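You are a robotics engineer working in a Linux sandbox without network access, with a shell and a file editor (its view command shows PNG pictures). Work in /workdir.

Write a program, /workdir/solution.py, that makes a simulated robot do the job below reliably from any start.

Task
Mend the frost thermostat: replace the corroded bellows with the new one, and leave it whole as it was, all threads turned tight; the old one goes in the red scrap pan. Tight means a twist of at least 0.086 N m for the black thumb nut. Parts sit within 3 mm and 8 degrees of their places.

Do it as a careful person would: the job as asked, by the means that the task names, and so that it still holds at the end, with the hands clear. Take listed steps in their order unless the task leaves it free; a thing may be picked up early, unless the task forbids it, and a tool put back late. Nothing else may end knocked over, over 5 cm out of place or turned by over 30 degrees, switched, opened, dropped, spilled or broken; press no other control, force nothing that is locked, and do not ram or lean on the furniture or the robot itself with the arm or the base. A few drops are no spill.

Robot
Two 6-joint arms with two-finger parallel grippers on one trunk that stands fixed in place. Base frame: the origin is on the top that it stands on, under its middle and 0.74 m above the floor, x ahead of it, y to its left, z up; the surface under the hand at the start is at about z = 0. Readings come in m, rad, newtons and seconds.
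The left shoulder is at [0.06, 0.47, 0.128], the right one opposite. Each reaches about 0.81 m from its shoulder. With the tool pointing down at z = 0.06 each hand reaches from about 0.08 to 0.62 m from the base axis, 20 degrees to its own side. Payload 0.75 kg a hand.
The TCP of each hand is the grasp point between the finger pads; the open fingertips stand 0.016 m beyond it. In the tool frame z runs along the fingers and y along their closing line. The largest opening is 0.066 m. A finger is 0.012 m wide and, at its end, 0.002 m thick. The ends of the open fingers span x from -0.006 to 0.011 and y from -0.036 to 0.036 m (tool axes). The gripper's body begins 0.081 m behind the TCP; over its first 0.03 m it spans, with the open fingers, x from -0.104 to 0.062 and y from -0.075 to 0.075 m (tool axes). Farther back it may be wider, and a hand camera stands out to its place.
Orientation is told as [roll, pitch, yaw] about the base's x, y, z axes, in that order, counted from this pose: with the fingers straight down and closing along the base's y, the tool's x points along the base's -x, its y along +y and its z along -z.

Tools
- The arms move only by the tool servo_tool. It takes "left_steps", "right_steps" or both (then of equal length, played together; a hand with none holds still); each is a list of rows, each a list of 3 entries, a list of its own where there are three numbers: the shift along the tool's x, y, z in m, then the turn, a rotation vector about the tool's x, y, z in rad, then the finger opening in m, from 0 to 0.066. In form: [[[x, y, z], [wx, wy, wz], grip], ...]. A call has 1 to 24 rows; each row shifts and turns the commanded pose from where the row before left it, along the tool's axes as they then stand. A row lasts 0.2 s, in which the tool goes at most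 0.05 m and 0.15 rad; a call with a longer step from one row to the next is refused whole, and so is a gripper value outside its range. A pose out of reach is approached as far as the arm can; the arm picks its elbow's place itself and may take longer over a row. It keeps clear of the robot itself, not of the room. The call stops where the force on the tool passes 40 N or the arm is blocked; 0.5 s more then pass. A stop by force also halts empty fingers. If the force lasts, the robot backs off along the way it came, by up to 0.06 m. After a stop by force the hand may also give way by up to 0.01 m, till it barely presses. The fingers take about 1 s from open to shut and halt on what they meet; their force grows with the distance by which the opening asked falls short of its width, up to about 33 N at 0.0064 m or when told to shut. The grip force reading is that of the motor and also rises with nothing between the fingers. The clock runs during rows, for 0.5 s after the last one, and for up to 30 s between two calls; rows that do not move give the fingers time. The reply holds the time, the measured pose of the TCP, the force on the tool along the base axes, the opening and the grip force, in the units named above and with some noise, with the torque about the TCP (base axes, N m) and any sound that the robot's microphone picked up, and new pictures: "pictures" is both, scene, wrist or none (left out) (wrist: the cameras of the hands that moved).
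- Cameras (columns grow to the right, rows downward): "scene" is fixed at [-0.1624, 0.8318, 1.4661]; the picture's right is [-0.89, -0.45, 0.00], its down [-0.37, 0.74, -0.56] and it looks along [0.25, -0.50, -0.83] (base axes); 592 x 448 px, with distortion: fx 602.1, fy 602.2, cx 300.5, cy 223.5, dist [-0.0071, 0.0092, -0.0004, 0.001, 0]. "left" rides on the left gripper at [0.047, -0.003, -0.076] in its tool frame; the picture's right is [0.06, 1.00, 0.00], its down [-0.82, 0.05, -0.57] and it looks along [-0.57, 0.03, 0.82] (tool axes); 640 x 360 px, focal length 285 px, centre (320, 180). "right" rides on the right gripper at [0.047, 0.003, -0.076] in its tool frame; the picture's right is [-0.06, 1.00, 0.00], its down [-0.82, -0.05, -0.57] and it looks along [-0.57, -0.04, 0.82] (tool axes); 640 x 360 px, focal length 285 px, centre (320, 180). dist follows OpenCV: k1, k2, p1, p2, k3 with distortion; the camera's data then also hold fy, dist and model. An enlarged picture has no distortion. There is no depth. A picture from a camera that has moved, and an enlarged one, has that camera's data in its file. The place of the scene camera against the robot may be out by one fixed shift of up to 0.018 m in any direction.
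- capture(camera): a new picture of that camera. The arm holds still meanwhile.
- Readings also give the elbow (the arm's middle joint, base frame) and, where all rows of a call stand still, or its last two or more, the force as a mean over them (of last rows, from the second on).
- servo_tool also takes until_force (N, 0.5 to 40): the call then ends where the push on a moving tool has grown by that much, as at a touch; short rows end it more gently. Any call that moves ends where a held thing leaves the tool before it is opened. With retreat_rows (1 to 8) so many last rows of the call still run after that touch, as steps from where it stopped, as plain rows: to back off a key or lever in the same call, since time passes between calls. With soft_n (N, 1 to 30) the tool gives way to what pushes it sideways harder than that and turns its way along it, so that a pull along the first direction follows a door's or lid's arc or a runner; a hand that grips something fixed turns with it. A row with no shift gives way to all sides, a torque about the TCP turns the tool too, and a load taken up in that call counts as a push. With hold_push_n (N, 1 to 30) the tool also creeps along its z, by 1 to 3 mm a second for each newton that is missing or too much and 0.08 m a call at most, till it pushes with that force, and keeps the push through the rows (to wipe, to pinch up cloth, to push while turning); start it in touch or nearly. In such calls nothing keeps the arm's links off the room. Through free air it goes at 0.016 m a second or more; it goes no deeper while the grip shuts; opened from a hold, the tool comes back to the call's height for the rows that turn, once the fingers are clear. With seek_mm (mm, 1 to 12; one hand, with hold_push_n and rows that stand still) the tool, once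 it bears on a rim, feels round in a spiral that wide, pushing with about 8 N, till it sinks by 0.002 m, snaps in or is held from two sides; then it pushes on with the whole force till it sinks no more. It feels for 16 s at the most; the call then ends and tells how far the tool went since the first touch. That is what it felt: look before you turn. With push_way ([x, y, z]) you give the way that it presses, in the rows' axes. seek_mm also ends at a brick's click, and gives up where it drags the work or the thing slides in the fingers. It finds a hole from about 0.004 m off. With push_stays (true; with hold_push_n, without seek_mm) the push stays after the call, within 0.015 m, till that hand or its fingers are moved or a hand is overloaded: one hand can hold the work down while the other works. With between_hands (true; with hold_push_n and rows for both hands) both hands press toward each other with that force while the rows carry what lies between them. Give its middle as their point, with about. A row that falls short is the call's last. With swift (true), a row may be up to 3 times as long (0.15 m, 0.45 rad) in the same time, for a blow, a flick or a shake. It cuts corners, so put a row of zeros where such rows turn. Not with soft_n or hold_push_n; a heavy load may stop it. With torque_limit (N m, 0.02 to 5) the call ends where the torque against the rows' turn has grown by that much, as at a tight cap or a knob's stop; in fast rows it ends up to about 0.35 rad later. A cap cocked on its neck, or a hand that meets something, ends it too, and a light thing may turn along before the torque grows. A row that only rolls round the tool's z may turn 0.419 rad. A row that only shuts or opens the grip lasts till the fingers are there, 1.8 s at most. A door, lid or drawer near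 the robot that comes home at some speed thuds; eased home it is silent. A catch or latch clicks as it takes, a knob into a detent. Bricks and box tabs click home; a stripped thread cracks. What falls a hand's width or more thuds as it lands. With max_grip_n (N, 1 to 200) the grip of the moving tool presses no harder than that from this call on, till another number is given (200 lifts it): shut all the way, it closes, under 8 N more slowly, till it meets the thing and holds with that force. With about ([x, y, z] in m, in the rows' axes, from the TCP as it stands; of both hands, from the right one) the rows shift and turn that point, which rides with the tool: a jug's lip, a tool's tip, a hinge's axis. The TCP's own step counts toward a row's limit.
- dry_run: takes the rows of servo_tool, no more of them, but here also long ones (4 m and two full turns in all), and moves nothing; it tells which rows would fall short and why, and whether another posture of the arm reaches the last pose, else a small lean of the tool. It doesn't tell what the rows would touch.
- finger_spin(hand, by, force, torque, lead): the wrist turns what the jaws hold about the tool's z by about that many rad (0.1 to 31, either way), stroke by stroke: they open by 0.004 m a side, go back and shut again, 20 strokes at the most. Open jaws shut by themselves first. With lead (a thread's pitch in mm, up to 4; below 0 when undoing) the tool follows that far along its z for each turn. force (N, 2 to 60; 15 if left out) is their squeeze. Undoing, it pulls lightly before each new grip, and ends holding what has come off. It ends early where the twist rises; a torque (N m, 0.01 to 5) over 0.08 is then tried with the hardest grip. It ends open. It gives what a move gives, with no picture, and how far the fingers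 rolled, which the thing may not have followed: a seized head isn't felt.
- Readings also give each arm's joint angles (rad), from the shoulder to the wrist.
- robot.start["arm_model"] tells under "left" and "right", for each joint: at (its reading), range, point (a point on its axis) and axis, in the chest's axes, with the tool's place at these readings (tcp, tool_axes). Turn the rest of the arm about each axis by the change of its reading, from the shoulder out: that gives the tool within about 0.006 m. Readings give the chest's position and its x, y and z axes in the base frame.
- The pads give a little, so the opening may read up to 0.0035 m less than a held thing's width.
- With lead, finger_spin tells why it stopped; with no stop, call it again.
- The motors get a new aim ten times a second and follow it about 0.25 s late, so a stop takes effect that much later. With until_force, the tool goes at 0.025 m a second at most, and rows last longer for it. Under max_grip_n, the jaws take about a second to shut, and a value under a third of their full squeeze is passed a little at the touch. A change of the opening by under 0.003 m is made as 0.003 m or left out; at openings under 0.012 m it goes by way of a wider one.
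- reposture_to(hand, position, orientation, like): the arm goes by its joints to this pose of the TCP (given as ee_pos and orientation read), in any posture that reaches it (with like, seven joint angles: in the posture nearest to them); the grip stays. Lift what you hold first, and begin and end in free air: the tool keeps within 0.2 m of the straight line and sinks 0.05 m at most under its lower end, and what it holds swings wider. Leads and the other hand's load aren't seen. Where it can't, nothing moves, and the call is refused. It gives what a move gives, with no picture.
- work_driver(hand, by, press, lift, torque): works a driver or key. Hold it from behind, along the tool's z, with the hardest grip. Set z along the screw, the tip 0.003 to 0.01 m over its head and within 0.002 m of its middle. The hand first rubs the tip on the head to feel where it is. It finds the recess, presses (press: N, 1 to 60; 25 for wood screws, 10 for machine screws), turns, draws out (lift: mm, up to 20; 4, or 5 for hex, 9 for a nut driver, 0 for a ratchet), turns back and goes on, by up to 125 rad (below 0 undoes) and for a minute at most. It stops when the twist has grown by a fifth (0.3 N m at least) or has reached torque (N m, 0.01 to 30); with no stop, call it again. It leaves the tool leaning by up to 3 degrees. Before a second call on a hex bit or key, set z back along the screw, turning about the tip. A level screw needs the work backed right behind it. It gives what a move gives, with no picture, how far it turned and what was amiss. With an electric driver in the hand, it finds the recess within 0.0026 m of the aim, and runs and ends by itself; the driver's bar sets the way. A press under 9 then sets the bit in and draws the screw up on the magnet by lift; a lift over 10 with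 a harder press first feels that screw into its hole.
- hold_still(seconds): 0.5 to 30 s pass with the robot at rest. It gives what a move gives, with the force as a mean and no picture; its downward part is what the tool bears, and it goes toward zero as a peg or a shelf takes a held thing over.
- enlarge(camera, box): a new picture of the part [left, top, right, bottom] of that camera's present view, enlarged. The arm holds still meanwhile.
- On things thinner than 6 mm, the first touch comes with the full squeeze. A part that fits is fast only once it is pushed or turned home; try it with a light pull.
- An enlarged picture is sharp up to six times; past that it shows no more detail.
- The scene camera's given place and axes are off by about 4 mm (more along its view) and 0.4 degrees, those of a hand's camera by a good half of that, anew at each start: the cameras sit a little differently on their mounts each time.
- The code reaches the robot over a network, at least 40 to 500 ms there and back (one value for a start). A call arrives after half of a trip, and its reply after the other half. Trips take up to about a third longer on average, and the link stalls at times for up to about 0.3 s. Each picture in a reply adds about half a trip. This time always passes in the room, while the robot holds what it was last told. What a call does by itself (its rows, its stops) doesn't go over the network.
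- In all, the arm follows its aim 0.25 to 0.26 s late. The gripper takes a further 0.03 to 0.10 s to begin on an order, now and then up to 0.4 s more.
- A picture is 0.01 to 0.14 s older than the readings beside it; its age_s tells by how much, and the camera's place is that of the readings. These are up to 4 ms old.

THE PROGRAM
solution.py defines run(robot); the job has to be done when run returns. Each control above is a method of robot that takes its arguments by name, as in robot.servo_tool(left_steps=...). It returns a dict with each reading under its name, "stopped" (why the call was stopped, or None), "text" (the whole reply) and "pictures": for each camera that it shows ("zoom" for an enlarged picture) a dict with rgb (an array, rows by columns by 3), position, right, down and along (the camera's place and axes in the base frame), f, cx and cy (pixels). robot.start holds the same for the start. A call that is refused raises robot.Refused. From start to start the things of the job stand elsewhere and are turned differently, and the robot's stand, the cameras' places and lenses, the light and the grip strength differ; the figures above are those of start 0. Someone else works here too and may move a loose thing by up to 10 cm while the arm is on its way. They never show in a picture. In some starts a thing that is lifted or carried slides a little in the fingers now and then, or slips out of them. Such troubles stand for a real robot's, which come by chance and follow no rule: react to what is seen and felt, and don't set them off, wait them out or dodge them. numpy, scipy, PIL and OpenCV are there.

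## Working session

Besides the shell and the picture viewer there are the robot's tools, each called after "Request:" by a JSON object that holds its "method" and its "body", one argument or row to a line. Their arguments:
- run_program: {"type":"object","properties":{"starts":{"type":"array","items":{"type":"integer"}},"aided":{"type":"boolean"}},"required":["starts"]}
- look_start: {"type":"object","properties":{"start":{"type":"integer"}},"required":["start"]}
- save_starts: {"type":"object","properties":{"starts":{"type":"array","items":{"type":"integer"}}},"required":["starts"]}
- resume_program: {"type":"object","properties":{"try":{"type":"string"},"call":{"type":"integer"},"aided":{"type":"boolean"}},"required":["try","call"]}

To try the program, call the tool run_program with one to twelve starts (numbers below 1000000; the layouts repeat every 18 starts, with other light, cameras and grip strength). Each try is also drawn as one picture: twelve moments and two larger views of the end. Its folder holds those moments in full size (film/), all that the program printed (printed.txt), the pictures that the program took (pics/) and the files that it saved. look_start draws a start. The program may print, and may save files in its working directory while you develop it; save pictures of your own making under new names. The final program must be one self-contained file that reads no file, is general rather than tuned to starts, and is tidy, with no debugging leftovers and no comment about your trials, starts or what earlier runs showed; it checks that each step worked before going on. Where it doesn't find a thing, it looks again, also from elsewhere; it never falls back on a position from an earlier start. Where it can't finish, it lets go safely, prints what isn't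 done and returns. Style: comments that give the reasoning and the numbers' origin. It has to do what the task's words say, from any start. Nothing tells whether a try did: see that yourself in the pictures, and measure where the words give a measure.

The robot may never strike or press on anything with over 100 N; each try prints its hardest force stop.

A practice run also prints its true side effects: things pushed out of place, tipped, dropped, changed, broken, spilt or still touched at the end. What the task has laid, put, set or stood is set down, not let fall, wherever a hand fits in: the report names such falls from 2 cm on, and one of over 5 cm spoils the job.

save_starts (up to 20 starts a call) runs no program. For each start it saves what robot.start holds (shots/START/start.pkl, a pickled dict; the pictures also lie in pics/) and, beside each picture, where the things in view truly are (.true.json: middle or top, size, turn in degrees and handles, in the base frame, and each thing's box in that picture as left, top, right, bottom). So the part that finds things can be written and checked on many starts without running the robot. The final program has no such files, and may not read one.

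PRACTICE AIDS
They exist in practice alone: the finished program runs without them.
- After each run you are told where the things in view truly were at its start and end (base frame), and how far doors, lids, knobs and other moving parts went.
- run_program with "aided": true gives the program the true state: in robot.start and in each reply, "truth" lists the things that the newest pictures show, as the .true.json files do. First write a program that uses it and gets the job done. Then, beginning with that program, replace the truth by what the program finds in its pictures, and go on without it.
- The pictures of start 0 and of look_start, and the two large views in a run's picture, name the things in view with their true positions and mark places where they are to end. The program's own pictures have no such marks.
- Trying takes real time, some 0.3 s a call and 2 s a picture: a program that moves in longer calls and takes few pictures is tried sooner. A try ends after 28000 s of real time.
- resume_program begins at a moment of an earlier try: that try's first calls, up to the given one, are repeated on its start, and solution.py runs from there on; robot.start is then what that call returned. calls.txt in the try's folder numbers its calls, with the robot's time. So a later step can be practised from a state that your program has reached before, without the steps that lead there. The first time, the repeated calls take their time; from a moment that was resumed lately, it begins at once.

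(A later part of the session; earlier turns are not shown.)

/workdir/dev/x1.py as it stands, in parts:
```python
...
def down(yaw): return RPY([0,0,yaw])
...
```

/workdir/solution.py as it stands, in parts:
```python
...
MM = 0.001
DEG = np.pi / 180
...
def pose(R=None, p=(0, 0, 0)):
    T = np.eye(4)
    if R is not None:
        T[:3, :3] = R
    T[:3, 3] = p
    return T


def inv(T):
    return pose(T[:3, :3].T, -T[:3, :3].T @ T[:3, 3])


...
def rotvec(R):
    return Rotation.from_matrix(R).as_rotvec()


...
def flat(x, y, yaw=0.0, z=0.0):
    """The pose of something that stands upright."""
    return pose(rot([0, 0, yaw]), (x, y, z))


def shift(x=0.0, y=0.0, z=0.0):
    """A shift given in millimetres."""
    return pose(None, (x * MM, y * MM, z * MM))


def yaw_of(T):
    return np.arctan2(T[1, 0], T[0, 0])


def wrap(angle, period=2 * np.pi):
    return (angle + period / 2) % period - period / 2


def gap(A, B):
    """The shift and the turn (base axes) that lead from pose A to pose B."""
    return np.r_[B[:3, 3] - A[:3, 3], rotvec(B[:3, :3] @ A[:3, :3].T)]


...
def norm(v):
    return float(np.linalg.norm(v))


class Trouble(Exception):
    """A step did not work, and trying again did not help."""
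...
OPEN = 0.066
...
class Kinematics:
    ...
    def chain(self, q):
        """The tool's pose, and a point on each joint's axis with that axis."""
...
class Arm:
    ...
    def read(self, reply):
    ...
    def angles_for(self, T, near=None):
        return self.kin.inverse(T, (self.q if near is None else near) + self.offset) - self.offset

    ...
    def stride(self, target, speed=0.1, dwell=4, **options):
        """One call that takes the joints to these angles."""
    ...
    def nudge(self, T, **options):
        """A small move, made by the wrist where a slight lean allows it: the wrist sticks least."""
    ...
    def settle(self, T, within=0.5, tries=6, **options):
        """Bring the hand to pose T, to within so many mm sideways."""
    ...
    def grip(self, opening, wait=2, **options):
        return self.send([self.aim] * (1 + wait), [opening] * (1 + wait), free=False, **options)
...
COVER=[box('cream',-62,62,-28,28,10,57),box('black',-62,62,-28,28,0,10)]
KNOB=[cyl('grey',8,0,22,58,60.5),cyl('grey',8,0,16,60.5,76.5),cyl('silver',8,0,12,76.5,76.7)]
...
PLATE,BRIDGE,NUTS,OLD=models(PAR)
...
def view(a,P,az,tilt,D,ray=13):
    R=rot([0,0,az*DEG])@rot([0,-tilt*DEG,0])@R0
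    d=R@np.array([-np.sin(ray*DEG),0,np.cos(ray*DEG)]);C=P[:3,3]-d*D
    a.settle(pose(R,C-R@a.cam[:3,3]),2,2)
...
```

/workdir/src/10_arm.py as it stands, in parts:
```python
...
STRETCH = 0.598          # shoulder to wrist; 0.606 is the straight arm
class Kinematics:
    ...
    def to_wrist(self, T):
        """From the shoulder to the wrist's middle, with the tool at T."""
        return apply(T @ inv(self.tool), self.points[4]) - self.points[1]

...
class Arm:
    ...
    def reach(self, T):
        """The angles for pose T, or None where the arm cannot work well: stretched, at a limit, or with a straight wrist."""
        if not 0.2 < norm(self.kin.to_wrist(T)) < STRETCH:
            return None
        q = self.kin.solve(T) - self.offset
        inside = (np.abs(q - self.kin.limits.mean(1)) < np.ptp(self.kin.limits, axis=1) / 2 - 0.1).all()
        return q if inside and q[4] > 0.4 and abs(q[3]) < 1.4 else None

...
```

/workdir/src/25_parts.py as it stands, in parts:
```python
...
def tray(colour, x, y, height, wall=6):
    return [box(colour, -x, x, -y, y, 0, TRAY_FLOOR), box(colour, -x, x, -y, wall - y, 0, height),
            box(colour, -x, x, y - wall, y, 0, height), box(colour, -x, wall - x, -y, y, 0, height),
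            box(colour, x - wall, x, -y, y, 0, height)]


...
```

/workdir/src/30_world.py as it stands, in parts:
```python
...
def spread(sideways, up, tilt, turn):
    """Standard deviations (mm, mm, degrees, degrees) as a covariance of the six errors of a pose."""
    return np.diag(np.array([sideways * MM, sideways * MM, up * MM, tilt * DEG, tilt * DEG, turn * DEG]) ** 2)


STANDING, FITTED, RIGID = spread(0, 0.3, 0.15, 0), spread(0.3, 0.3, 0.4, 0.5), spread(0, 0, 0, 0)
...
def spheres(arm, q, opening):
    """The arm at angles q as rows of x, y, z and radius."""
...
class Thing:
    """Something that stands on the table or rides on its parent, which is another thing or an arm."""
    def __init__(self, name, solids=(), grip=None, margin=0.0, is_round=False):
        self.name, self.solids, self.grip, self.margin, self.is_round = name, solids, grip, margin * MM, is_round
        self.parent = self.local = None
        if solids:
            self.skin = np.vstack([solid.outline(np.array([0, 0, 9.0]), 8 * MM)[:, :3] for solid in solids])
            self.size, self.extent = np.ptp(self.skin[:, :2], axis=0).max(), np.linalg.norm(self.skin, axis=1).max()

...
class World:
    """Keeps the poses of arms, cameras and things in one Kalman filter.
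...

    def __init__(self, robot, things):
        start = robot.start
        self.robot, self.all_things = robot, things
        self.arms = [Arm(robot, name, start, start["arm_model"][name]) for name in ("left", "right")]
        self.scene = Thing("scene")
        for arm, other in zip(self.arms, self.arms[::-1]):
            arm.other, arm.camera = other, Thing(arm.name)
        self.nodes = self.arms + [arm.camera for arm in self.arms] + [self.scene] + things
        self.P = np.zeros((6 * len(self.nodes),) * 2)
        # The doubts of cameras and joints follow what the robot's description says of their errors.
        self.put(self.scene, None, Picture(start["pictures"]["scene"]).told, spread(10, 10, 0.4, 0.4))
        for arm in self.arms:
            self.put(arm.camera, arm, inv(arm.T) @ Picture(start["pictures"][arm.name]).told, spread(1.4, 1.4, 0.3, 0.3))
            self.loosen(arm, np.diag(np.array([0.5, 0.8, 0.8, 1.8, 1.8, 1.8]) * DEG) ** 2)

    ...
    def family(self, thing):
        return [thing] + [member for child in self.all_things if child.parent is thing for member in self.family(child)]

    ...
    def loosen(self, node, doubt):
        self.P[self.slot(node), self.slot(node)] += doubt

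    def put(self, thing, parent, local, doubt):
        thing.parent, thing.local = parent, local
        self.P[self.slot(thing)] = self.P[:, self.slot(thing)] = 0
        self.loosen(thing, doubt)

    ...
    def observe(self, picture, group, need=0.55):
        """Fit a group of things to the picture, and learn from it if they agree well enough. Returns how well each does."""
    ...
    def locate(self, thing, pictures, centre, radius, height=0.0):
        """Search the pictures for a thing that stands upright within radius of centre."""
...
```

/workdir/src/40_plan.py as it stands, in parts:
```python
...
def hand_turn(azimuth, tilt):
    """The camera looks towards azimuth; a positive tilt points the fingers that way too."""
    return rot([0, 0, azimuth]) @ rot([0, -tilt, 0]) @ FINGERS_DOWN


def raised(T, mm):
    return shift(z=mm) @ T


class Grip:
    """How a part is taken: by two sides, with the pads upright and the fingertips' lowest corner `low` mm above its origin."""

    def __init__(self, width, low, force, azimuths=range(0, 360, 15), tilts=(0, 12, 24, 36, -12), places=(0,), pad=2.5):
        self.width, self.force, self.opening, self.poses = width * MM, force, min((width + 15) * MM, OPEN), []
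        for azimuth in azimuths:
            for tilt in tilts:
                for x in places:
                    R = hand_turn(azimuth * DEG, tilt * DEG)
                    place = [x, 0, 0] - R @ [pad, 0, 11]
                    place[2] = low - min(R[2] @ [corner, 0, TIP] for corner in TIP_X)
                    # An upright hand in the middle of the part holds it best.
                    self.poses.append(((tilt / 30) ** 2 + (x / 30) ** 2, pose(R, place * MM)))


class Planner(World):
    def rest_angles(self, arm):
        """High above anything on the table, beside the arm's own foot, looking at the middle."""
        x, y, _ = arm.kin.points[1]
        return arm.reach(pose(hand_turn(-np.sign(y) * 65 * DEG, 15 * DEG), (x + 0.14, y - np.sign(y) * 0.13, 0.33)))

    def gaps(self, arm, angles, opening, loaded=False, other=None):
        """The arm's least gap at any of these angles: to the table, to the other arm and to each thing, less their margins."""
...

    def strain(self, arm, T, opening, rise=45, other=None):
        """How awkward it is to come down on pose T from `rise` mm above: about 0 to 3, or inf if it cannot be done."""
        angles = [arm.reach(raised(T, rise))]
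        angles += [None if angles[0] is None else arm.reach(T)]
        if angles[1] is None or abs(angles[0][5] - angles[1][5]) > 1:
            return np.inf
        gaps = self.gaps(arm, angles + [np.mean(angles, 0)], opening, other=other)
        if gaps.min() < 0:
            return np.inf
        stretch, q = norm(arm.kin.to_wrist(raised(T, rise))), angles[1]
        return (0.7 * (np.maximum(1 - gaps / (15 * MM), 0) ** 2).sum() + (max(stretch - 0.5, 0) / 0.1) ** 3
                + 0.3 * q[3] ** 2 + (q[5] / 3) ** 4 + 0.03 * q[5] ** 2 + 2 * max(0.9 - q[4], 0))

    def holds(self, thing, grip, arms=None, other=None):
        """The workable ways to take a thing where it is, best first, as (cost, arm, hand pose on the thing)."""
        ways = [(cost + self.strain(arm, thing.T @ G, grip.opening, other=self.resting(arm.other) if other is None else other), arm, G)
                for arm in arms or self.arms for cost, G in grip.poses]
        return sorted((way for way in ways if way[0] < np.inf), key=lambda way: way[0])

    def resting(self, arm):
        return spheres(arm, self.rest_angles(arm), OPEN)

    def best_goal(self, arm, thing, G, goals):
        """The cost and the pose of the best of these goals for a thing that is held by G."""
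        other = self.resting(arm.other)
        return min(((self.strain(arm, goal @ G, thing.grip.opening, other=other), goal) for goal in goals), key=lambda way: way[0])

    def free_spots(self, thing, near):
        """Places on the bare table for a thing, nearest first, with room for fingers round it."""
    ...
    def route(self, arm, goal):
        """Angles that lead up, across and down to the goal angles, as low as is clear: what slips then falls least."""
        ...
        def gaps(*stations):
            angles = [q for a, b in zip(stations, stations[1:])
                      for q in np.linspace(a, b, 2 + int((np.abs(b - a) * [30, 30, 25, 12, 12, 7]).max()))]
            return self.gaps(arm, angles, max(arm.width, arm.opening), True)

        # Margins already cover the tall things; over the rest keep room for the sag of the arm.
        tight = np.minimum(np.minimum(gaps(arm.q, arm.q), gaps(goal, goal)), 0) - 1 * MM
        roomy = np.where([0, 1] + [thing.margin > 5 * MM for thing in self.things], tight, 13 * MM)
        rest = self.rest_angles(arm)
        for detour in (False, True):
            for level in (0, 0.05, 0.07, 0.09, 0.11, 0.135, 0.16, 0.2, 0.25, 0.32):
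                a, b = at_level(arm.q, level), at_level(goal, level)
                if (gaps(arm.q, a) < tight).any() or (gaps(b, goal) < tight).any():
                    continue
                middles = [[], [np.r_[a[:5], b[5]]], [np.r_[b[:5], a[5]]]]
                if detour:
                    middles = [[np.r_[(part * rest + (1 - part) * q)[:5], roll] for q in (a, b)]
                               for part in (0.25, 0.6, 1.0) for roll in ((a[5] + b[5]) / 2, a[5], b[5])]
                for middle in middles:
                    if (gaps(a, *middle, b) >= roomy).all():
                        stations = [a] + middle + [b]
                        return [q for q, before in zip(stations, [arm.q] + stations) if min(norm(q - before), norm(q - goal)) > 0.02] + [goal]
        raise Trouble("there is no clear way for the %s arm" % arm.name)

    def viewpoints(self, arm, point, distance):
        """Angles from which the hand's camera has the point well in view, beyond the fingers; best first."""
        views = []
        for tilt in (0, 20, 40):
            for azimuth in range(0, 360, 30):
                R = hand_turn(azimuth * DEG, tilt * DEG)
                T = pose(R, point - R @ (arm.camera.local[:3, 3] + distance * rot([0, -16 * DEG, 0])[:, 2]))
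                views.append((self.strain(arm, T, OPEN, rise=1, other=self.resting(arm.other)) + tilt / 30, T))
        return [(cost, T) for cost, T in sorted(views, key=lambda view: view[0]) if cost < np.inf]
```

```bash
cd /workdir; python3 - <<'E'
s=open('/workdir/src/40_plan.py').read()
s=s.replace('''    """How a part is taken: by two sides, with the pads upright and the fingertips' lowest corner `low` mm above its origin."""

    def __init__(self, width, low, force, azimuths''','''    """How a part is taken by two sides: the fingertips end `low` mm above its origin and come from `rise` mm higher."""

    def __init__(self, width, low, rise, force, azimuths''')
s=s.replace('''        self.width, self.force, self.opening, self.poses = width * MM, force, min((width + 15) * MM, OPEN), []
''','''        self.width, self.rise, self.force, self.poses = width * MM, rise, force, []
        self.opening = min((width + 15) * MM, OPEN)
''')
s=s.replace("def strain(self, arm, T, opening, rise=45, other=None):","def strain(self, arm, T, opening, rise, other=None):")
s=s.replace("self.gaps(arm, angles + [np.mean(angles, 0)], opening, other=other)","self.gaps(arm, angles + [np.mean(angles, 0)], opening, other=self.resting(arm.other) if other is None else other)")
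s=s.replace("grip.opening, other=self.resting(arm.other) if other is None else other), arm, G)","grip.opening, grip.rise, other), arm, G)")
s=s.replace('''        other = self.resting(arm.other)
        return min(((self.strain(arm, goal @ G, thing.grip.opening, other=other), goal)''','''        return min(((self.strain(arm, goal @ G, thing.grip.opening, thing.grip.rise), goal)''')
s=s.replace("rise=1, other=self.resting(arm.other))","1)")
s=s.replace('''    def rest_angles(self, arm):
        """High above anything on the table, beside the arm's own foot, looking at the middle."""
        x, y, _ = arm.kin.points[1]
        return arm.reach(pose(hand_turn(-np.sign(y) * 65 * DEG, 15 * DEG), (x + 0.14, y - np.sign(y) * 0.13, 0.33)))
''','''    def __init__(self, robot, things):
        super().__init__(robot, things)
        for arm in self.arms:
            # An idle hand waits beside its own foot, higher than anything on the table, and looks at the middle.
            x, y, _ = arm.kin.points[1]
            arm.rest = arm.reach(pose(hand_turn(-np.sign(y) * 65 * DEG, 15 * DEG), (x + 0.14, y - np.sign(y) * 0.13, 0.33)))
            arm.resting = spheres(arm, arm.rest, OPEN)
''')
s=s.replace('''    def resting(self, arm):
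        return spheres(arm, self.rest_angles(arm), OPEN)

''','')
s=s.replace("self.resting(arm.other)","arm.other.resting").replace("        rest = self.rest_angles(arm)\n","").replace("part * rest","part * arm.rest")
open('/workdir/src/40_plan.py','w').write(s)
E
cat > src/50_skills.py <<'E'


# ---------------------------------------------------------------- looking, taking and putting

class Lost(Exception):
    """A thing is not where it was thought to be."""

    def __init__(self, thing):
        self.thing = thing


class Worker(Planner):
    def load(self, arm):
        return next((thing for thing in self.all_things if thing.parent is arm), None)

    def check_hold(self, arm):
        thing = self.load(arm)
        if thing and arm.width < thing.grip.width - 4 * MM:
            self.put(thing, None, flat(*thing.T[:2, 3], yaw_of(thing.T)), STANDING + spread(20, 0, 0, 20))
            raise Lost(thing)

    def travel(self, arm, angles, opening=None):
        if angles is None:
            raise Trouble("the %s arm cannot reach that far" % arm.name)
        arm.opening = arm.opening if opening is None else opening
        for _ in range(3):
            stopped = arm.stride(*self.route(arm, angles), speed=0.12)
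            self.check_hold(arm)
            if not stopped and np.abs(arm.q - angles).max() < 3 * DEG:
                return
        raise Trouble("the %s arm is held up on its way" % arm.name)

    def retire(self, arm):
        if np.abs(arm.q - arm.rest).max() > 4 * DEG:
            self.travel(arm, arm.rest)

    def rise(self, arm, mm, speed=0.03):
        arm.stride(arm.angles_for(raised(arm.T, mm)), speed=speed, dwell=2)
        self.check_hold(arm)

    def look(self, arm, thing, zoom_on=None):
        """Look at a thing with all that it is part of, and at what the hand holds."""
        picture, root, load = self.picture(arm.camera, zoom_on), thing.root, self.load(arm)
        for other in self.things:
            if other.parent is None and other.loose:
                self.loosen(other, spread(0.3, 0, 0, 0.3))
        if load:
            self.loosen(load, spread(0.3, 0.3, 0.7, 0.7))
            self.confirm(picture, load, spread(2.5, 2.5, 5, 5))
        if root is not arm and not self.confirm(picture, root, spread(5, 0, 0, 5)):
            raise Lost(root)
        for other in self.things:
            if other.parent is None and other is not root and other.loose and zoom_on is None:
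                self.observe(picture, self.family(other), 0.65)
        return picture

    def confirm(self, picture, thing, slack):
        """Is the thing where it was thought to be, or within slack of that?"""
        if self.observe(picture, self.family(thing))[-1] > 0.55:
            return True
        self.loosen(thing, slack)
        return self.observe(picture, self.family(thing))[-1] > 0.55

    def search(self, thing, centre, radius):
        """Look for a thing from where the cameras are, and then from other places."""
        def cameras():
            yield from [self.scene] + [arm.camera for arm in self.arms]
            for ring in (0, 0.5 * radius):
                for bearing in np.arange(0, 2 * np.pi, np.pi / 3) if ring else (0,):
                    point = np.r_[centre + ring * np.array([np.cos(bearing), np.sin(bearing)]), 0]
                    views = [(cost, arm, T) for arm in self.arms if not self.load(arm) for cost, T in self.viewpoints(arm, point, 0.3)[:1]]
                    if views:
                        _, arm, T = min(views, key=lambda view: view[0])
                        self.retire(arm.other)
                        self.travel(arm, arm.reach(T), OPEN)
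                        yield arm.camera
        for camera in cameras():
            if self.locate(thing, [self.picture(camera)], centre, radius):
                return
        raise Trouble("the %s is not to be found" % thing.name)

    def hover(self, arm, thing, G, grip):
        """Bring the open hand over the place where it will hold a thing."""
        self.travel(arm, arm.reach(raised(thing.T @ G, grip.rise)), grip.opening)
        for _ in range(3):
            self.look(arm, thing)
            off = gap(arm.T, raised(thing.T @ G, grip.rise))
            if norm(off[:2]) < 2 * MM:
                return
            arm.stride(arm.angles_for(raised(thing.T @ G, grip.rise)))
            if norm(off[:2]) < 8 * MM and norm(off[3:]) < 3 * DEG:
                return

    def reach_round(self, arm, thing, G, grip):
        self.hover(arm, thing, G, grip)
        arm.stride(arm.angles_for(raised(thing.T @ G, 2)), speed=0.04)
        arm.settle(thing.T @ G, 0.8, 3, free=False)

    def shut_on(self, arm, thing, grip):
        arm.grip(0, max_grip_n=grip.force)
        self.loosen(thing.root, spread(1, 0, 0, 1))
        if abs(arm.width - grip.width) > 3 * MM:
            arm.grip(grip.opening)
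            self.rise(arm, grip.rise)
            raise Lost(thing.root)

    def take(self, arm, thing):
        """From now on the thing rides with the hand; the fingers have centred it between them."""
        held = inv(arm.T) @ thing.T
        held[1, 3] = 0
        self.put(thing, arm, held, spread(1, 1, 1.5, 1.5))

    def pick(self, arm, thing, G):
        self.retire(arm.other)
        self.reach_round(arm, thing, G, thing.grip)
        self.shut_on(arm, thing, thing.grip)
        self.take(arm, thing)
        self.rise(arm, 20 if thing.parent is None else thing.grip.rise)

    def sink(self, arm, goal, start, deepest, step=2.0):
        """Lower the held thing from start mm above a goal until it is borne. Returns how many mm above the goal that is."""
        G = inv(self.load(arm).local)
        for height in np.arange(start, deepest - 0.1, -step):
            arm.nudge(raised(goal @ G, height), free=False)
            self.check_hold(arm)
            above = (self.load(arm).T - goal)[2, 3] / MM
            if above - height > 2.5:
                break
        return above

    def let_go(self, arm, parent, local, doubt):
        thing = self.load(arm)
        arm.grip(thing.grip.opening)
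        self.put(thing, parent, local, doubt)
        self.rise(arm, thing.grip.rise, 0.05)

    def set_down(self, arm, goal):
        """Stand the held thing on the table or in a tray."""
        thing = self.load(arm)
        self.travel(arm, arm.reach(raised(goal @ inv(thing.local), 25)))
        self.look(arm, thing)
        arm.stride(arm.angles_for(raised(goal @ inv(thing.local), 5)), speed=0.04)
        self.sink(arm, goal, 1, -12, 2.5)
        self.let_go(arm, None, flat(*thing.T[:2, 3], yaw_of(thing.T), goal[2, 3]), STANDING + spread(3, 0, 0, 2))
        self.look(arm, thing)

    def turns(self, thing, goal):
        return [goal @ flat(0, 0, turn * DEG) for turn in (range(0, 360, 30) if thing.is_round else (0,))]

    def parking(self, arm, thing, G, near):
        """A free spot close by where this hand can put the thing down."""
        best, tried = (np.inf, None), 0
        for spot in self.free_spots(thing, near):
            if norm(arm.kin.to_wrist(raised(spot @ G, thing.grip.rise))) < STRETCH:
                cost, goal = self.best_goal(arm, thing, G, self.turns(thing, spot)[::3])
                cost += norm(spot[:2, 3] - near) / 0.04
                best, tried = min(best, (cost, goal), key=lambda way: way[0]), tried + (best[0] < np.inf)
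                if tried > 40:
                    break
        if best[0] == np.inf:
            raise Trouble("there is no room to put down the %s" % thing.name)
        return best[1]

    def park(self, arm, near):
        thing = self.load(arm)
        self.set_down(arm, self.parking(arm, thing, inv(thing.local), near))
E
cat > src/60_job.py <<'E'


# ---------------------------------------------------------------- the job

ALONG = (0, 180)
SPINDLE_GRIP = Grip(4.6, 27.5, 25, 200)


class Job(Worker):
    def __init__(self, robot):
        self.plate = Thing("thermostat", PLATE)
        self.old = Thing("corroded bellows", OLD_BELLOWS, Grip(36.8, 7, 45, 15), is_round=True)
        self.new = Thing("new bellows", NEW_BELLOWS, self.old.grip, is_round=True)
        self.bridge = Thing("bridge", BRIDGE, Grip(23.2, 8.5, 35, 200, (90, 270), (0, 12, 24, -12)))
        self.nuts = [Thing("thumb nut", NUT, Grip(14.6, 1.0, 30, 200, tilts=(0,), pad=0), is_round=True) for _ in STUDS]
        self.cover = Thing("cover", COVER, Grip(55.3, 25, 62, 25, ALONG, (0, 15, 30, 45, -15, -30), (0, -22, 22, -42, 42)))
        self.knob = Thing("knob", KNOB, Grip(31, 5, 30, 25, tilts=(0, 12, 24, 36, 46, -12, -24)), is_round=True)
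        self.tray, self.pan = Thing("spares tray", SPARES_TRAY, margin=2), Thing("scrap pan", SCRAP_PAN, margin=2)
        self.leaflet, card = Thing("leaflet", PROP, margin=15), Thing("card", CARD, margin=15)
        foot, post = Thing("post's foot", POST_FOOT, margin=10), Thing("post", POST, margin=10)
        self.homes = {self.old: shift(AXIS, 0, 11), self.new: shift(AXIS, 0, 11), self.bridge: shift(AXIS, 0, 33),
                      self.cover: shift(0, 0, 10), self.knob: shift(AXIS, 0, 58)}
        self.homes.update({nut: shift(x, 0, 41) for nut, x in zip(self.nuts, STUDS)})
        super().__init__(robot, [self.plate, *self.homes, self.tray, self.pan, self.leaflet, card, foot, post])
        for part, home in self.homes.items():
            self.put(part, self.plate, home, FITTED)
        self.put(self.new, self.tray, shift(z=TRAY_FLOOR), STANDING + spread(4, 0, 0, 0))
        self.put(card, self.leaflet, CARD_PLACE, RIGID)
        self.put(foot, None, np.eye(4), RIGID)
        self.put(post, foot, POST_PLACE, RIGID)
        foot.loose = False

    @property
    def middle(self):
        return self.plate.T[:2, 3]

    def survey(self):
        for arm in self.arms:
            # Back along its own length the arm meets nothing, wherever the things stand.
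            arm.stride(np.r_[arm.q[0], arm.rest[1:5], arm.q[5]], arm.rest, speed=0.15)
        pictures = [self.picture(camera) for camera in [self.scene] + [arm.camera for arm in self.arms]]
        for thing, radius in ((self.pan, 0.6), (self.tray, 0.6), (self.plate, 0.45), (self.leaflet, 0.75)):
            if self.locate(thing, pictures, np.array([0.15, 0]), radius):
                for picture in pictures:
                    self.observe(picture, self.family(thing), 0.65)

    def steps(self):
        return [("find the things", self.survey)]


def run(robot):
    job = Job(robot)
    for what, step in job.steps():
        step()
E
sed -i 's/        self.parent = self.local = None$/        self.parent, self.local, self.loose = None, None, True/' src/30_world.py
cat > dev/hook.py <<'E'


# ================================================================ DEV HOOKS
import pickle, time, sys, traceback
np.set_printoptions(precision=2, suppress=True, linewidth=200)
TRUE_NAMES = {"thermostat": "thermostat wall plate", "cover": "vented cover", "knob": "temperature knob", "bridge": "switch bridge"}


class Spy:
    def __init__(self, robot):
        self.robot, self.start, self.Refused, self.n, self.truth, self.t = robot, robot.start, robot.Refused, 0, [], 0

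    def __getattr__(self, name):
        def call(**kw):
            r = getattr(self.robot, name)(**kw)
            self.n += 1
            self.t = r.get("t", self.t)
            if r.get("truth"): self.truth = r["truth"]
            if r.get("pictures"): self.last = r
            if r.get("stopped") or "heard" in r["text"] or name in ("reposture_to", "finger_spin"):
                print("   [%d]" % self.n, name, r.get("stopped"), "|", " | ".join(l for l in r["text"].split("\n") if not l.startswith(("left_", "right_", "chest", "t:")))[:400])
            return r
        return call


def state_of(job):
    ix = lambda n: None if n is None else job.nodes.index(n)
    return dict(P=job.P.copy(), nodes=[{k: getattr(n, k) for k in ("aim", "ease", "ease_doubt", "offset", "opening", "seen_at", "q", "width")} if n in job.arms
                                       else (ix(n.parent), n.local) for n in job.nodes], notes=getattr(job, "notes", {}))


def restore(job, d):
    job.P = d["P"].copy(); job.notes = d["notes"]
    for n, s in zip(job.nodes, d["nodes"]):
        if n in job.arms: n.__dict__.update(s)
        else: n.parent, n.local = None if s[0] is None else job.nodes[s[0]], s[1]


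def mark(job, name):
    print("MARK", name, "call", job.robot.n, "t", job.robot.t)
    pickle.dump(dict(state_of(job), call=job.robot.n), open("state_%s.pkl" % name, "wb"))


def true_of(job, thing):
    name = TRUE_NAMES.get(thing.name, thing.name)
    c = [t for t in job.robot.truth if t["name"].endswith(name) or name == "thumb nut" and "nut" in t["name"]]
    return min(c, key=lambda t: norm(np.array(t["centre"][:2]) - thing.T[:2, 3])) if c else None


def tl(job):
    print("   truth", [(t["name"].split()[-1], [round(c * 1000) for c in t["centre"]], t["yaw"], t.get("tilt")) for t in job.robot.truth if t["name"] not in ("leaflet", "scrap pan", "red scrap pan", "spares tray")])


_picture, _observe, _COUNT = World.picture, World.observe, [0]


def picture_(self, camera, zoom_on=None):
    p = _picture(self, camera, zoom_on)
    _COUNT[0] += 1
    p.number = _COUNT[0]
    p.canvas = cv2.resize(p.rgb, None, fx=1.5, fy=1.5, interpolation=cv2.INTER_CUBIC)[..., ::-1].copy()
    cv2.drawContours(p.canvas, cv2.findContours(cv2.resize(p.hidden, None, fx=1.5, fy=1.5), cv2.RETR_LIST, cv2.CHAIN_APPROX_SIMPLE)[0], -1, (255, 128, 0), 1)
    p.path = "v_%03d_%s.jpg" % (p.number, camera.name)
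    cv2.imwrite(p.path, p.canvas)
    data = dict(list(self.robot.last["pictures"].values())[0]); data["rgb"] = cv2.imencode(".png", data["rgb"])[1]
    with open("log.pkl", "ab") as f:
        pickle.dump(dict(number=p.number, call=self.robot.n, camera=camera.name, data=data, state=state_of(self), truth=self.robot.truth, zoom=zoom_on is not None), f)
    return p


def observe_(self, picture, group, need=0.55):
    before = inv(picture.camera.T) @ group[0].T
    picture.last = None
    shares = _observe(self, picture, group, need)
    if need < 1 and picture.last is not None:
        thing, ok = group[0], shares[-1] >= need
        t = true_of(self, thing)
        d = inv(before) @ inv(picture.camera.T) @ thing.T
        e = "" if t is None else "err %s %.1f" % ((thing.T[:2, 3] - t["centre"][:2]) * 1000, wrap(yaw_of(thing.T) - t["yaw"] * DEG) / DEG)
        arm = picture.camera.parent
        if ok or need < 0.6:
            print("  p%d c%d %s %s%s %s n=%d d=%s %s %s %s" % (picture.number, self.robot.n, picture.camera.name[0], thing.name, "" if ok else " FAIL", shares, len(picture.last[1]),
                  d[:3, 3] * 1000, rotvec(d[:3, :3]) / DEG, e, "" if arm is None else arm.offset / DEG))
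            at = np.vstack([f[1] for f in picture.last[0]])
            for a, w in zip(at, picture.last[2]):
                cv2.circle(picture.canvas, tuple(int(v) for v in ((a + .5) * 1.5 - .5) * 16), 12, (0, 0, 255) if not ok else (255, 0, 255) if w > .45 else (0, 200, 255), -1, cv2.LINE_AA, 4)
            cv2.imwrite(picture.path, picture.canvas)
    return shares


World.picture, World.observe = picture_, observe_


def begin(robot, resume=None):
    spy = Spy(robot)
    if resume is None:
        return Job(spy)
    run_dir, name = resume
    d = pickle.load(open("/workdir/runs/%s/state_%s.pkl" % (run_dir, name), "rb"))
    spy.start = pickle.load(open("/workdir/runs/%s/start.pkl" % run_dir, "rb"))
    job = Job(spy)
    restore(job, d)
    spy.n = d["call"]
    r = spy.hold_still(seconds=0.5)
    for arm in job.arms: arm.read(r)
    return job


def run(robot):
    job = begin(robot, RESUME)
    pickle.dump(job.robot.start, open("start.pkl", "wb"))
    t0 = time.time()
    steps = job.steps()
    try:
        for i, (what, step) in enumerate(steps):
            if FIRST <= i < LAST:
                mark(job, str(i)); print("STEP", i, what, "real %.0f" % (time.time() - t0))
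                step()
        mark(job, str(min(LAST, len(steps))))
        extra(job)
    except Exception:
        traceback.print_exc(file=sys.stdout)
    print("END calls", job.robot.n, "pictures", _COUNT[0], "real %.0f" % (time.time() - t0))


RESUME, FIRST, LAST = None, 0, 99


def extra(job):
    pass
E
cat > dev/mk.sh <<'E'
# usage: sh dev/mk.sh [extra file]   (dev build with hooks)
cd /workdir; cat src/*.py dev/hook.py $1 > solution.py; python3 -m py_compile solution.py
E
sh dev/mk.sh
python3 - <<'E'
import pickle
exec(open('/workdir/solution.py').read())
class R: start=pickle.load(open('/workdir/shots/0/start.pkl','rb'));Refused=Exception
j=Job(R)
for a in j.arms: print(a.rest,a.kin.chain(a.rest)[1][2],a.reach(a.T),a.q,a.camera.local[:3,3]*1000)
E
```

```text
[ 0.61 -0.64  1.8   0.13  1.75 -0.48] [-0.05  0.55  0.4 ] [0.94 0.46 0.97 0.   1.72 0.94] [0.94 0.46 0.97 0.   1.72 0.94] [ 46.44  -1.73 -75.5 ]
[ 0.61 -0.64  1.8   0.13  1.75 -0.48] [-0.05 -0.55  0.4 ] [0.88 0.14 1.27 0.   1.74 0.87] [0.88 0.14 1.27 0.   1.74 0.87] [ 47.33   3.67 -76.03]
```

Request:
{"method": "run_program", "body": {
  "starts": [0,1,2,3,4,5,6,7,8],
  "aided": true
}}

```text
start 0: the program ran to its end; ended at 14 s after 6 calls; force stops 0; side effects: none; picture: runs/031_start0/film.png
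truly, at the start (base frame, m): thermostat wall plate middle [0.13, 0.006, 0.025], turned -73.0 degrees; new bellows middle [0.194, 0.198, 0.015], turned -117.0 degrees; vented cover middle [0.13, 0.006, 0.034], turned -73.0 degrees; temperature knob middle [0.132, -0.002, 0.067], turned -73.0 degrees; red scrap pan top [0.18, -0.158, 0.004], turned 83.0 degrees; leaflet middle [0.571, 0.02, 0.133], turned -109.0 degrees; spares tray middle [0.194, 0.198, 0.012], turned -117.0 degrees; scrap pan middle [0.18, -0.158, 0.015], turned 83.0 degrees
truly, at the end (base frame, m): thermostat wall plate middle [0.13, 0.006, 0.025], turned -73.0 degrees; new bellows middle [0.194, 0.198, 0.015], turned -117.0 degrees; vented cover middle [0.13, 0.006, 0.034], turned -73.0 degrees; temperature knob middle [0.132, -0.002, 0.067], turned -73.0 degrees; red scrap pan top [0.18, -0.158, 0.004], turned 83.0 degrees; spares tray middle [0.194, 0.198, 0.012], turned -117.0 degrees; scrap pan middle [0.18, -0.158, 0.015], turned 83.0 degrees
MARK 0 call 0 t 0
STEP 0 find the things real 0
Traceback (most recent call last):
  File "solution.py", line 1293, in run
    step()
    ~~~~^^
  File "solution.py", line 1164, in survey
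    if self.locate(thing, pictures, np.array([0.15, 0]), radius):
       ~~~~~~~~~~~^^^^^^^^^^^^^^^^^^^^^^^^^^^^^^^^^^^^^^^^^^^^^^
  File "solution.py", line 810, in locate
    if self.observe(picture, group)[-1] > 0.55:
       ~~~~~~~~~~~~^^^^^^^^^^^^^^^^
  File "solution.py", line 1252, in observe_
    t = true_of(self, thing)
  File "solution.py", line 1222, in true_of
    return min(c, key=lambda t: norm(np.array(t["centre"][:2]) - thing.T[:2, 3])) if c else None
           ~~~^^^^^^^^^^^^^^^^^^^^^^^^^^^^^^^^^^^^^^^^^^^^^^^^^^^^^^^^^^^^^^^^^^^
  File "solution.py", line 1222, in <lambda>
    return min(c, key=lambda t: norm(np.array(t["centre"][:2]) - thing.T[:2, 3])) if c else None
                                              ~^^^^^^^^^^
KeyError: 'centre'
END calls 6 pictures 3 real 13

start 1: the program ran to its end; ended at 12 s after 6 calls; force stops 0; side effects: none; picture: runs/031_start1/film.png
truly, at the start (base frame, m): thermostat wall plate middle [0.259, -0.13, 0.025], turned -57.0 degrees; new bellows middle [0.159, 0.094, 0.015], turned -69.0 degrees; vented cover middle [0.259, -0.13, 0.034], turned -57.0 degrees; temperature knob middle [0.263, -0.136, 0.067], turned -57.0 degrees; red scrap pan top [0.29, -0.32, 0.004], turned -90.0 degrees; spares tray middle [0.159, 0.094, 0.012], turned -69.0 degrees; scrap pan middle [0.29, -0.32, 0.015], turned -90.0 degrees; leaflet middle [0.656, 0.024, 0.133], turned -97.0 degrees
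truly, at the end (base frame, m): thermostat wall plate middle [0.259, -0.13, 0.025], turned -57.0 degrees; new bellows middle [0.159, 0.094, 0.015], turned -69.0 degrees; vented cover middle [0.259, -0.13, 0.034], turned -57.0 degrees; temperature knob middle [0.263, -0.136, 0.067], turned -57.0 degrees; red scrap pan top [0.29, -0.32, 0.004], turned -90.0 degrees; scrap pan middle [0.29, -0.32, 0.015], turned -90.0 degrees; spares tray middle [0.159, 0.094, 0.012], turned -69.0 degrees
MARK 0 call 0 t 0
STEP 0 find the things real 0
Traceback (most recent call last):
  File "solution.py", line 1293, in run
    step()
    ~~~~^^
  File "solution.py", line 1164, in survey
    if self.locate(thing, pictures, np.array([0.15, 0]), radius):
       ~~~~~~~~~~~^^^^^^^^^^^^^^^^^^^^^^^^^^^^^^^^^^^^^^^^^^^^^^
  File "solution.py", line 810, in locate
    if self.observe(picture, group)[-1] > 0.55:
       ~~~~~~~~~~~~^^^^^^^^^^^^^^^^
  File "solution.py", line 1252, in observe_
    t = true_of(self, thing)
  File "solution.py", line 1222, in true_of
    return min(c, key=lambda t: norm(np.array(t["centre"][:2]) - thing.T[:2, 3])) if c else None
           ~~~^^^^^^^^^^^^^^^^^^^^^^^^^^^^^^^^^^^^^^^^^^^^^^^^^^^^^^^^^^^^^^^^^^^
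  File "solution.py", line 1222, in <lambda>
    return min(c, key=lambda t: norm(np.array(t["centre"][:2]) - thing.T[:2, 3])) if c else None
                                              ~^^^^^^^^^^
KeyError: 'centre'
END calls 6 pictures 3 real 10

start 2: the program ran to its end; ended at 14 s after 7 calls; force stops 0; side effects: none; picture: runs/031_start2/film.png
truly, at the start (base frame, m): thermostat wall plate middle [0.369, 0.053, 0.025], turned -54.0 degrees; new bellows middle [0.159, 0.23, 0.015], turned -121.0 degrees; vented cover middle [0.369, 0.053, 0.034], turned -54.0 degrees; temperature knob middle [0.374, 0.046, 0.067], turned -54.0 degrees; red scrap pan top [0.29, -0.22, 0.004], turned -90.0 degrees; leaflet middle [0.595, 0.099, 0.133], turned -102.0 degrees; scrap pan middle [0.29, -0.22, 0.015], turned -90.0 degrees; spares tray middle [0.159, 0.23, 0.012], turned -121.0 degrees
truly, at the end (base frame, m): thermostat wall plate middle [0.369, 0.053, 0.025], turned -54.0 degrees; new bellows middle [0.159, 0.23, 0.015], turned -121.0 degrees; vented cover middle [0.369, 0.053, 0.034], turned -54.0 degrees; temperature knob middle [0.374, 0.046, 0.067], turned -54.0 degrees; red scrap pan top [0.29, -0.22, 0.004], turned -90.0 degrees; spares tray middle [0.159, 0.23, 0.012], turned -121.0 degrees; scrap pan middle [0.29, -0.22, 0.015], turned -90.0 degrees
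MARK 0 call 0 t 0
STEP 0 find the things real 0
Traceback (most recent call last):
  File "solution.py", line 1293, in run
    step()
    ~~~~^^
  File "solution.py", line 1164, in survey
    if self.locate(thing, pictures, np.array([0.15, 0]), radius):
       ~~~~~~~~~~~^^^^^^^^^^^^^^^^^^^^^^^^^^^^^^^^^^^^^^^^^^^^^^
  File "solution.py", line 810, in locate
    if self.observe(picture, group)[-1] > 0.55:
       ~~~~~~~~~~~~^^^^^^^^^^^^^^^^
  File "solution.py", line 1252, in observe_
    t = true_of(self, thing)
  File "solution.py", line 1222, in true_of
    return min(c, key=lambda t: norm(np.array(t["centre"][:2]) - thing.T[:2, 3])) if c else None
           ~~~^^^^^^^^^^^^^^^^^^^^^^^^^^^^^^^^^^^^^^^^^^^^^^^^^^^^^^^^^^^^^^^^^^^
  File "solution.py", line 1222, in <lambda>
    return min(c, key=lambda t: norm(np.array(t["centre"][:2]) - thing.T[:2, 3])) if c else None
                                              ~^^^^^^^^^^
KeyError: 'centre'
END calls 7 pictures 3 real 14

start 3: the program ran to its end; ended at 12 s after 6 calls; force stops 0; side effects: none; picture: runs/031_start3/film.png
truly, at the start (base frame, m): thermostat wall plate middle [0.317, 0.005, 0.025], turned -64.0 degrees; new bellows middle [0.353, 0.205, 0.015], turned -57.0 degrees; vented cover middle [0.317, 0.005, 0.034], turned -64.0 degrees; temperature knob middle [0.321, -0.002, 0.067], turned -64.0 degrees; red scrap pan top [0.29, -0.32, 0.004], turned -90.0 degrees; scrap pan middle [0.29, -0.32, 0.015], turned -90.0 degrees; spares tray middle [0.353, 0.205, 0.012], turned -57.0 degrees; leaflet middle [0.643, 0.056, 0.133], turned -91.0 degrees
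truly, at the end (base frame, m): thermostat wall plate middle [0.317, 0.005, 0.025], turned -64.0 degrees; new bellows middle [0.353, 0.205, 0.015], turned -57.0 degrees; vented cover middle [0.317, 0.005, 0.034], turned -64.0 degrees; temperature knob middle [0.321, -0.002, 0.067], turned -64.0 degrees; red scrap pan top [0.29, -0.32, 0.004], turned -90.0 degrees; scrap pan middle [0.29, -0.32, 0.015], turned -90.0 degrees; spares tray middle [0.353, 0.205, 0.012], turned -57.0 degrees
MARK 0 call 0 t 0
STEP 0 find the things real 0
Traceback (most recent call last):
  File "solution.py", line 1293, in run
    step()
    ~~~~^^
  File "solution.py", line 1164, in survey
    if self.locate(thing, pictures, np.array([0.15, 0]), radius):
       ~~~~~~~~~~~^^^^^^^^^^^^^^^^^^^^^^^^^^^^^^^^^^^^^^^^^^^^^^
  File "solution.py", line 810, in locate
    if self.observe(picture, group)[-1] > 0.55:
       ~~~~~~~~~~~~^^^^^^^^^^^^^^^^
  File "solution.py", line 1252, in observe_
    t = true_of(self, thing)
  File "solution.py", line 1222, in true_of
    return min(c, key=lambda t: norm(np.array(t["centre"][:2]) - thing.T[:2, 3])) if c else None
           ~~~^^^^^^^^^^^^^^^^^^^^^^^^^^^^^^^^^^^^^^^^^^^^^^^^^^^^^^^^^^^^^^^^^^^
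  File "solution.py", line 1222, in <lambda>
    return min(c, key=lambda t: norm(np.array(t["centre"][:2]) - thing.T[:2, 3])) if c else None
                                              ~^^^^^^^^^^
KeyError: 'centre'
END calls 6 pictures 3 real 11

start 4: the program ran to its end; ended at 15 s after 6 calls; force stops 0; side effects: none; picture: runs/031_start4/film.png
truly, at the start (base frame, m): thermostat wall plate middle [0.346, 0.098, 0.025], turned -144.0 degrees; new bellows middle [0.152, 0.178, 0.015], turned -85.0 degrees; vented cover middle [0.346, 0.098, 0.034], turned -144.0 degrees; temperature knob middle [0.339, 0.093, 0.067], turned -144.0 degrees; red scrap pan top [0.28, -0.08, 0.004], turned 122.0 degrees; scrap pan middle [0.28, -0.08, 0.015], turned 122.0 degrees; leaflet middle [0.573, 0.102, 0.133], turned -80.0 degrees; spares tray middle [0.152, 0.178, 0.012], turned -85.0 degrees
truly, at the end (base frame, m): thermostat wall plate middle [0.346, 0.098, 0.025], turned -144.0 degrees; new bellows middle [0.152, 0.178, 0.015], turned -85.0 degrees; vented cover middle [0.346, 0.098, 0.034], turned -144.0 degrees; temperature knob middle [0.339, 0.093, 0.067], turned -144.0 degrees; red scrap pan top [0.28, -0.08, 0.004], turned 122.0 degrees; spares tray middle [0.152, 0.178, 0.012], turned -85.0 degrees; scrap pan middle [0.28, -0.08, 0.015], turned 122.0 degrees
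MARK 0 call 0 t 0
STEP 0 find the things real 0
Traceback (most recent call last):
  File "solution.py", line 1293, in run
    step()
    ~~~~^^
  File "solution.py", line 1164, in survey
    if self.locate(thing, pictures, np.array([0.15, 0]), radius):
       ~~~~~~~~~~~^^^^^^^^^^^^^^^^^^^^^^^^^^^^^^^^^^^^^^^^^^^^^^
  File "solution.py", line 810, in locate
    if self.observe(picture, group)[-1] > 0.55:
       ~~~~~~~~~~~~^^^^^^^^^^^^^^^^
  File "solution.py", line 1252, in observe_
    t = true_of(self, thing)
  File "solution.py", line 1222, in true_of
    return min(c, key=lambda t: norm(np.array(t["centre"][:2]) - thing.T[:2, 3])) if c else None
           ~~~^^^^^^^^^^^^^^^^^^^^^^^^^^^^^^^^^^^^^^^^^^^^^^^^^^^^^^^^^^^^^^^^^^^
  File "solution.py", line 1222, in <lambda>
    return min(c, key=lambda t: norm(np.array(t["centre"][:2]) - thing.T[:2, 3])) if c else None
                                              ~^^^^^^^^^^
KeyError: 'centre'
END calls 6 pictures 3 real 14

start 5: the program ran to its end; ended at 12 s after 6 calls; force stops 0; side effects: none; picture: runs/031_start5/film.png
truly, at the start (base frame, m): thermostat wall plate middle [0.334, -0.006, 0.025], turned -96.0 degrees; new bellows middle [0.274, 0.172, 0.015], turned -91.0 degrees; vented cover middle [0.334, -0.006, 0.034], turned -96.0 degrees; temperature knob middle [0.334, -0.014, 0.067], turned -96.0 degrees; red scrap pan top [0.29, -0.27, 0.004], turned -90.0 degrees; spares tray middle [0.274, 0.172, 0.012], turned -91.0 degrees; scrap pan middle [0.29, -0.27, 0.015], turned -90.0 degrees; leaflet middle [0.633, 0.096, 0.133], turned -93.0 degrees
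truly, at the end (base frame, m): thermostat wall plate middle [0.334, -0.006, 0.025], turned -96.0 degrees; new bellows middle [0.274, 0.172, 0.015], turned -91.0 degrees; vented cover middle [0.334, -0.006, 0.034], turned -96.0 degrees; temperature knob middle [0.334, -0.014, 0.067], turned -96.0 degrees; red scrap pan top [0.29, -0.27, 0.004], turned -90.0 degrees; scrap pan middle [0.29, -0.27, 0.015], turned -90.0 degrees; spares tray middle [0.274, 0.172, 0.012], turned -91.0 degrees
MARK 0 call 0 t 0
STEP 0 find the things real 0
Traceback (most recent call last):
  File "solution.py", line 1293, in run
    step()
    ~~~~^^
  File "solution.py", line 1164, in survey
    if self.locate(thing, pictures, np.array([0.15, 0]), radius):
       ~~~~~~~~~~~^^^^^^^^^^^^^^^^^^^^^^^^^^^^^^^^^^^^^^^^^^^^^^
  File "solution.py", line 810, in locate
    if self.observe(picture, group)[-1] > 0.55:
       ~~~~~~~~~~~~^^^^^^^^^^^^^^^^
  File "solution.py", line 1252, in observe_
    t = true_of(self, thing)
  File "solution.py", line 1222, in true_of
    return min(c, key=lambda t: norm(np.array(t["centre"][:2]) - thing.T[:2, 3])) if c else None
           ~~~^^^^^^^^^^^^^^^^^^^^^^^^^^^^^^^^^^^^^^^^^^^^^^^^^^^^^^^^^^^^^^^^^^^
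  File "solution.py", line 1222, in <lambda>
    return min(c, key=lambda t: norm(np.array(t["centre"][:2]) - thing.T[:2, 3])) if c else None
                                              ~^^^^^^^^^^
KeyError: 'centre'
END calls 6 pictures 3 real 13

start 6: the program ran to its end; ended at 14 s after 7 calls; force stops 0; side effects: none; picture: runs/031_start6/film.png
truly, at the start (base frame, m): thermostat wall plate middle [0.177, -0.027, 0.025], turned 50.0 degrees; new bellows middle [0.116, -0.241, 0.015], turned 99.0 degrees; vented cover middle [0.177, -0.027, 0.034], turned 50.0 degrees; temperature knob middle [0.182, -0.021, 0.067], turned 50.0 degrees; spares tray middle [0.116, -0.241, 0.012], turned 99.0 degrees; scrap pan middle [0.06, 0.27, 0.015], turned 90.0 degrees
truly, at the end (base frame, m): thermostat wall plate middle [0.177, -0.027, 0.025], turned 50.0 degrees; new bellows middle [0.116, -0.241, 0.015], turned 99.0 degrees; vented cover middle [0.177, -0.027, 0.034], turned 50.0 degrees; temperature knob middle [0.182, -0.021, 0.067], turned 50.0 degrees; red scrap pan top [0.06, 0.27, 0.004], turned 90.0 degrees; spares tray middle [0.116, -0.241, 0.012], turned 99.0 degrees; scrap pan middle [0.06, 0.27, 0.015], turned 90.0 degrees
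MARK 0 call 0 t 0
STEP 0 find the things real 0
Traceback (most recent call last):
  File "solution.py", line 1293, in run
    step()
    ~~~~^^
  File "solution.py", line 1164, in survey
    if self.locate(thing, pictures, np.array([0.15, 0]), radius):
       ~~~~~~~~~~~^^^^^^^^^^^^^^^^^^^^^^^^^^^^^^^^^^^^^^^^^^^^^^
  File "solution.py", line 810, in locate
    if self.observe(picture, group)[-1] > 0.55:
       ~~~~~~~~~~~~^^^^^^^^^^^^^^^^
  File "solution.py", line 1252, in observe_
    t = true_of(self, thing)
  File "solution.py", line 1222, in true_of
    return min(c, key=lambda t: norm(np.array(t["centre"][:2]) - thing.T[:2, 3])) if c else None
           ~~~^^^^^^^^^^^^^^^^^^^^^^^^^^^^^^^^^^^^^^^^^^^^^^^^^^^^^^^^^^^^^^^^^^^
  File "solution.py", line 1222, in <lambda>
    return min(c, key=lambda t: norm(np.array(t["centre"][:2]) - thing.T[:2, 3])) if c else None
                                              ~^^^^^^^^^^
KeyError: 'centre'
END calls 7 pictures 3 real 12

start 7: the program ran to its end; ended at 12 s after 6 calls; force stops 0; side effects: none; picture: runs/031_start7/film.png
truly, at the start (base frame, m): thermostat wall plate middle [0.341, -0.087, 0.025], turned -46.0 degrees; new bellows middle [0.198, 0.044, 0.015], turned -96.0 degrees; vented cover middle [0.341, -0.087, 0.034], turned -46.0 degrees; temperature knob middle [0.346, -0.092, 0.067], turned -46.0 degrees; red scrap pan top [0.17, -0.135, 0.004], turned 146.0 degrees; leaflet middle [0.559, 0.028, 0.133], turned -85.0 degrees; spares tray middle [0.198, 0.044, 0.012], turned -96.0 degrees; scrap pan middle [0.17, -0.135, 0.015], turned 146.0 degrees
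truly, at the end (base frame, m): thermostat wall plate middle [0.341, -0.087, 0.025], turned -46.0 degrees; new bellows middle [0.198, 0.044, 0.015], turned -96.0 degrees; vented cover middle [0.341, -0.087, 0.034], turned -46.0 degrees; temperature knob middle [0.346, -0.092, 0.067], turned -46.0 degrees; red scrap pan top [0.17, -0.135, 0.004], turned 146.0 degrees; scrap pan middle [0.17, -0.135, 0.015], turned 146.0 degrees; spares tray middle [0.198, 0.044, 0.012], turned -96.0 degrees
MARK 0 call 0 t 0
STEP 0 find the things real 0
Traceback (most recent call last):
  File "solution.py", line 1293, in run
    step()
    ~~~~^^
  File "solution.py", line 1164, in survey
    if self.locate(thing, pictures, np.array([0.15, 0]), radius):
       ~~~~~~~~~~~^^^^^^^^^^^^^^^^^^^^^^^^^^^^^^^^^^^^^^^^^^^^^^
  File "solution.py", line 810, in locate
    if self.observe(picture, group)[-1] > 0.55:
       ~~~~~~~~~~~~^^^^^^^^^^^^^^^^
  File "solution.py", line 1252, in observe_
    t = true_of(self, thing)
  File "solution.py", line 1222, in true_of
    return min(c, key=lambda t: norm(np.array(t["centre"][:2]) - thing.T[:2, 3])) if c else None
           ~~~^^^^^^^^^^^^^^^^^^^^^^^^^^^^^^^^^^^^^^^^^^^^^^^^^^^^^^^^^^^^^^^^^^^
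  File "solution.py", line 1222, in <lambda>
    return min(c, key=lambda t: norm(np.array(t["centre"][:2]) - thing.T[:2, 3])) if c else None
                                              ~^^^^^^^^^^
KeyError: 'centre'
END calls 6 pictures 3 real 12

start 8: the program ran to its end; ended at 14 s after 6 calls; force stops 0; side effects: none; picture: runs/031_start8/film.png
truly, at the start (base frame, m): thermostat wall plate middle [0.387, -0.002, 0.025], turned -109.0 degrees; new bellows middle [0.203, 0.208, 0.015], turned -76.0 degrees; vented cover middle [0.387, -0.002, 0.034], turned -109.0 degrees; temperature knob middle [0.385, -0.009, 0.067], turned -109.0 degrees; red scrap pan top [0.29, -0.27, 0.004], turned -90.0 degrees; scrap pan middle [0.29, -0.27, 0.015], turned -90.0 degrees; spares tray middle [0.203, 0.208, 0.012], turned -76.0 degrees; leaflet middle [0.613, -0.101, 0.133], turned -85.0 degrees
truly, at the end (base frame, m): thermostat wall plate middle [0.387, -0.002, 0.025], turned -109.0 degrees; new bellows middle [0.203, 0.208, 0.015], turned -76.0 degrees; vented cover middle [0.387, -0.002, 0.034], turned -109.0 degrees; temperature knob middle [0.385, -0.009, 0.067], turned -109.0 degrees; red scrap pan top [0.29, -0.27, 0.004], turned -90.0 degrees; scrap pan middle [0.29, -0.27, 0.015], turned -90.0 degrees; spares tray middle [0.203, 0.208, 0.012], turned -76.0 degrees
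MARK 0 call 0 t 0
STEP 0 find the things real 0
Traceback (most recent call last):
  File "solution.py", line 1293, in run
    step()
    ~~~~^^
  File "solution.py", line 1164, in survey
    if self.locate(thing, pictures, np.array([0.15, 0]), radius):
       ~~~~~~~~~~~^^^^^^^^^^^^^^^^^^^^^^^^^^^^^^^^^^^^^^^^^^^^^^
  File "solution.py", line 810, in locate
    if self.observe(picture, group)[-1] > 0.55:
       ~~~~~~~~~~~~^^^^^^^^^^^^^^^^
  File "solution.py", line 1252, in observe_
    t = true_of(self, thing)
  File "solution.py", line 1222, in true_of
    return min(c, key=lambda t: norm(np.array(t["centre"][:2]) - thing.T[:2, 3])) if c else None
           ~~~^^^^^^^^^^^^^^^^^^^^^^^^^^^^^^^^^^^^^^^^^^^^^^^^^^^^^^^^^^^^^^^^^^^
  File "solution.py", line 1222, in <lambda>
    return min(c, key=lambda t: norm(np.array(t["centre"][:2]) - thing.T[:2, 3])) if c else None
                                              ~^^^^^^^^^^
KeyError: 'centre'
END calls 6 pictures 3 real 12
```

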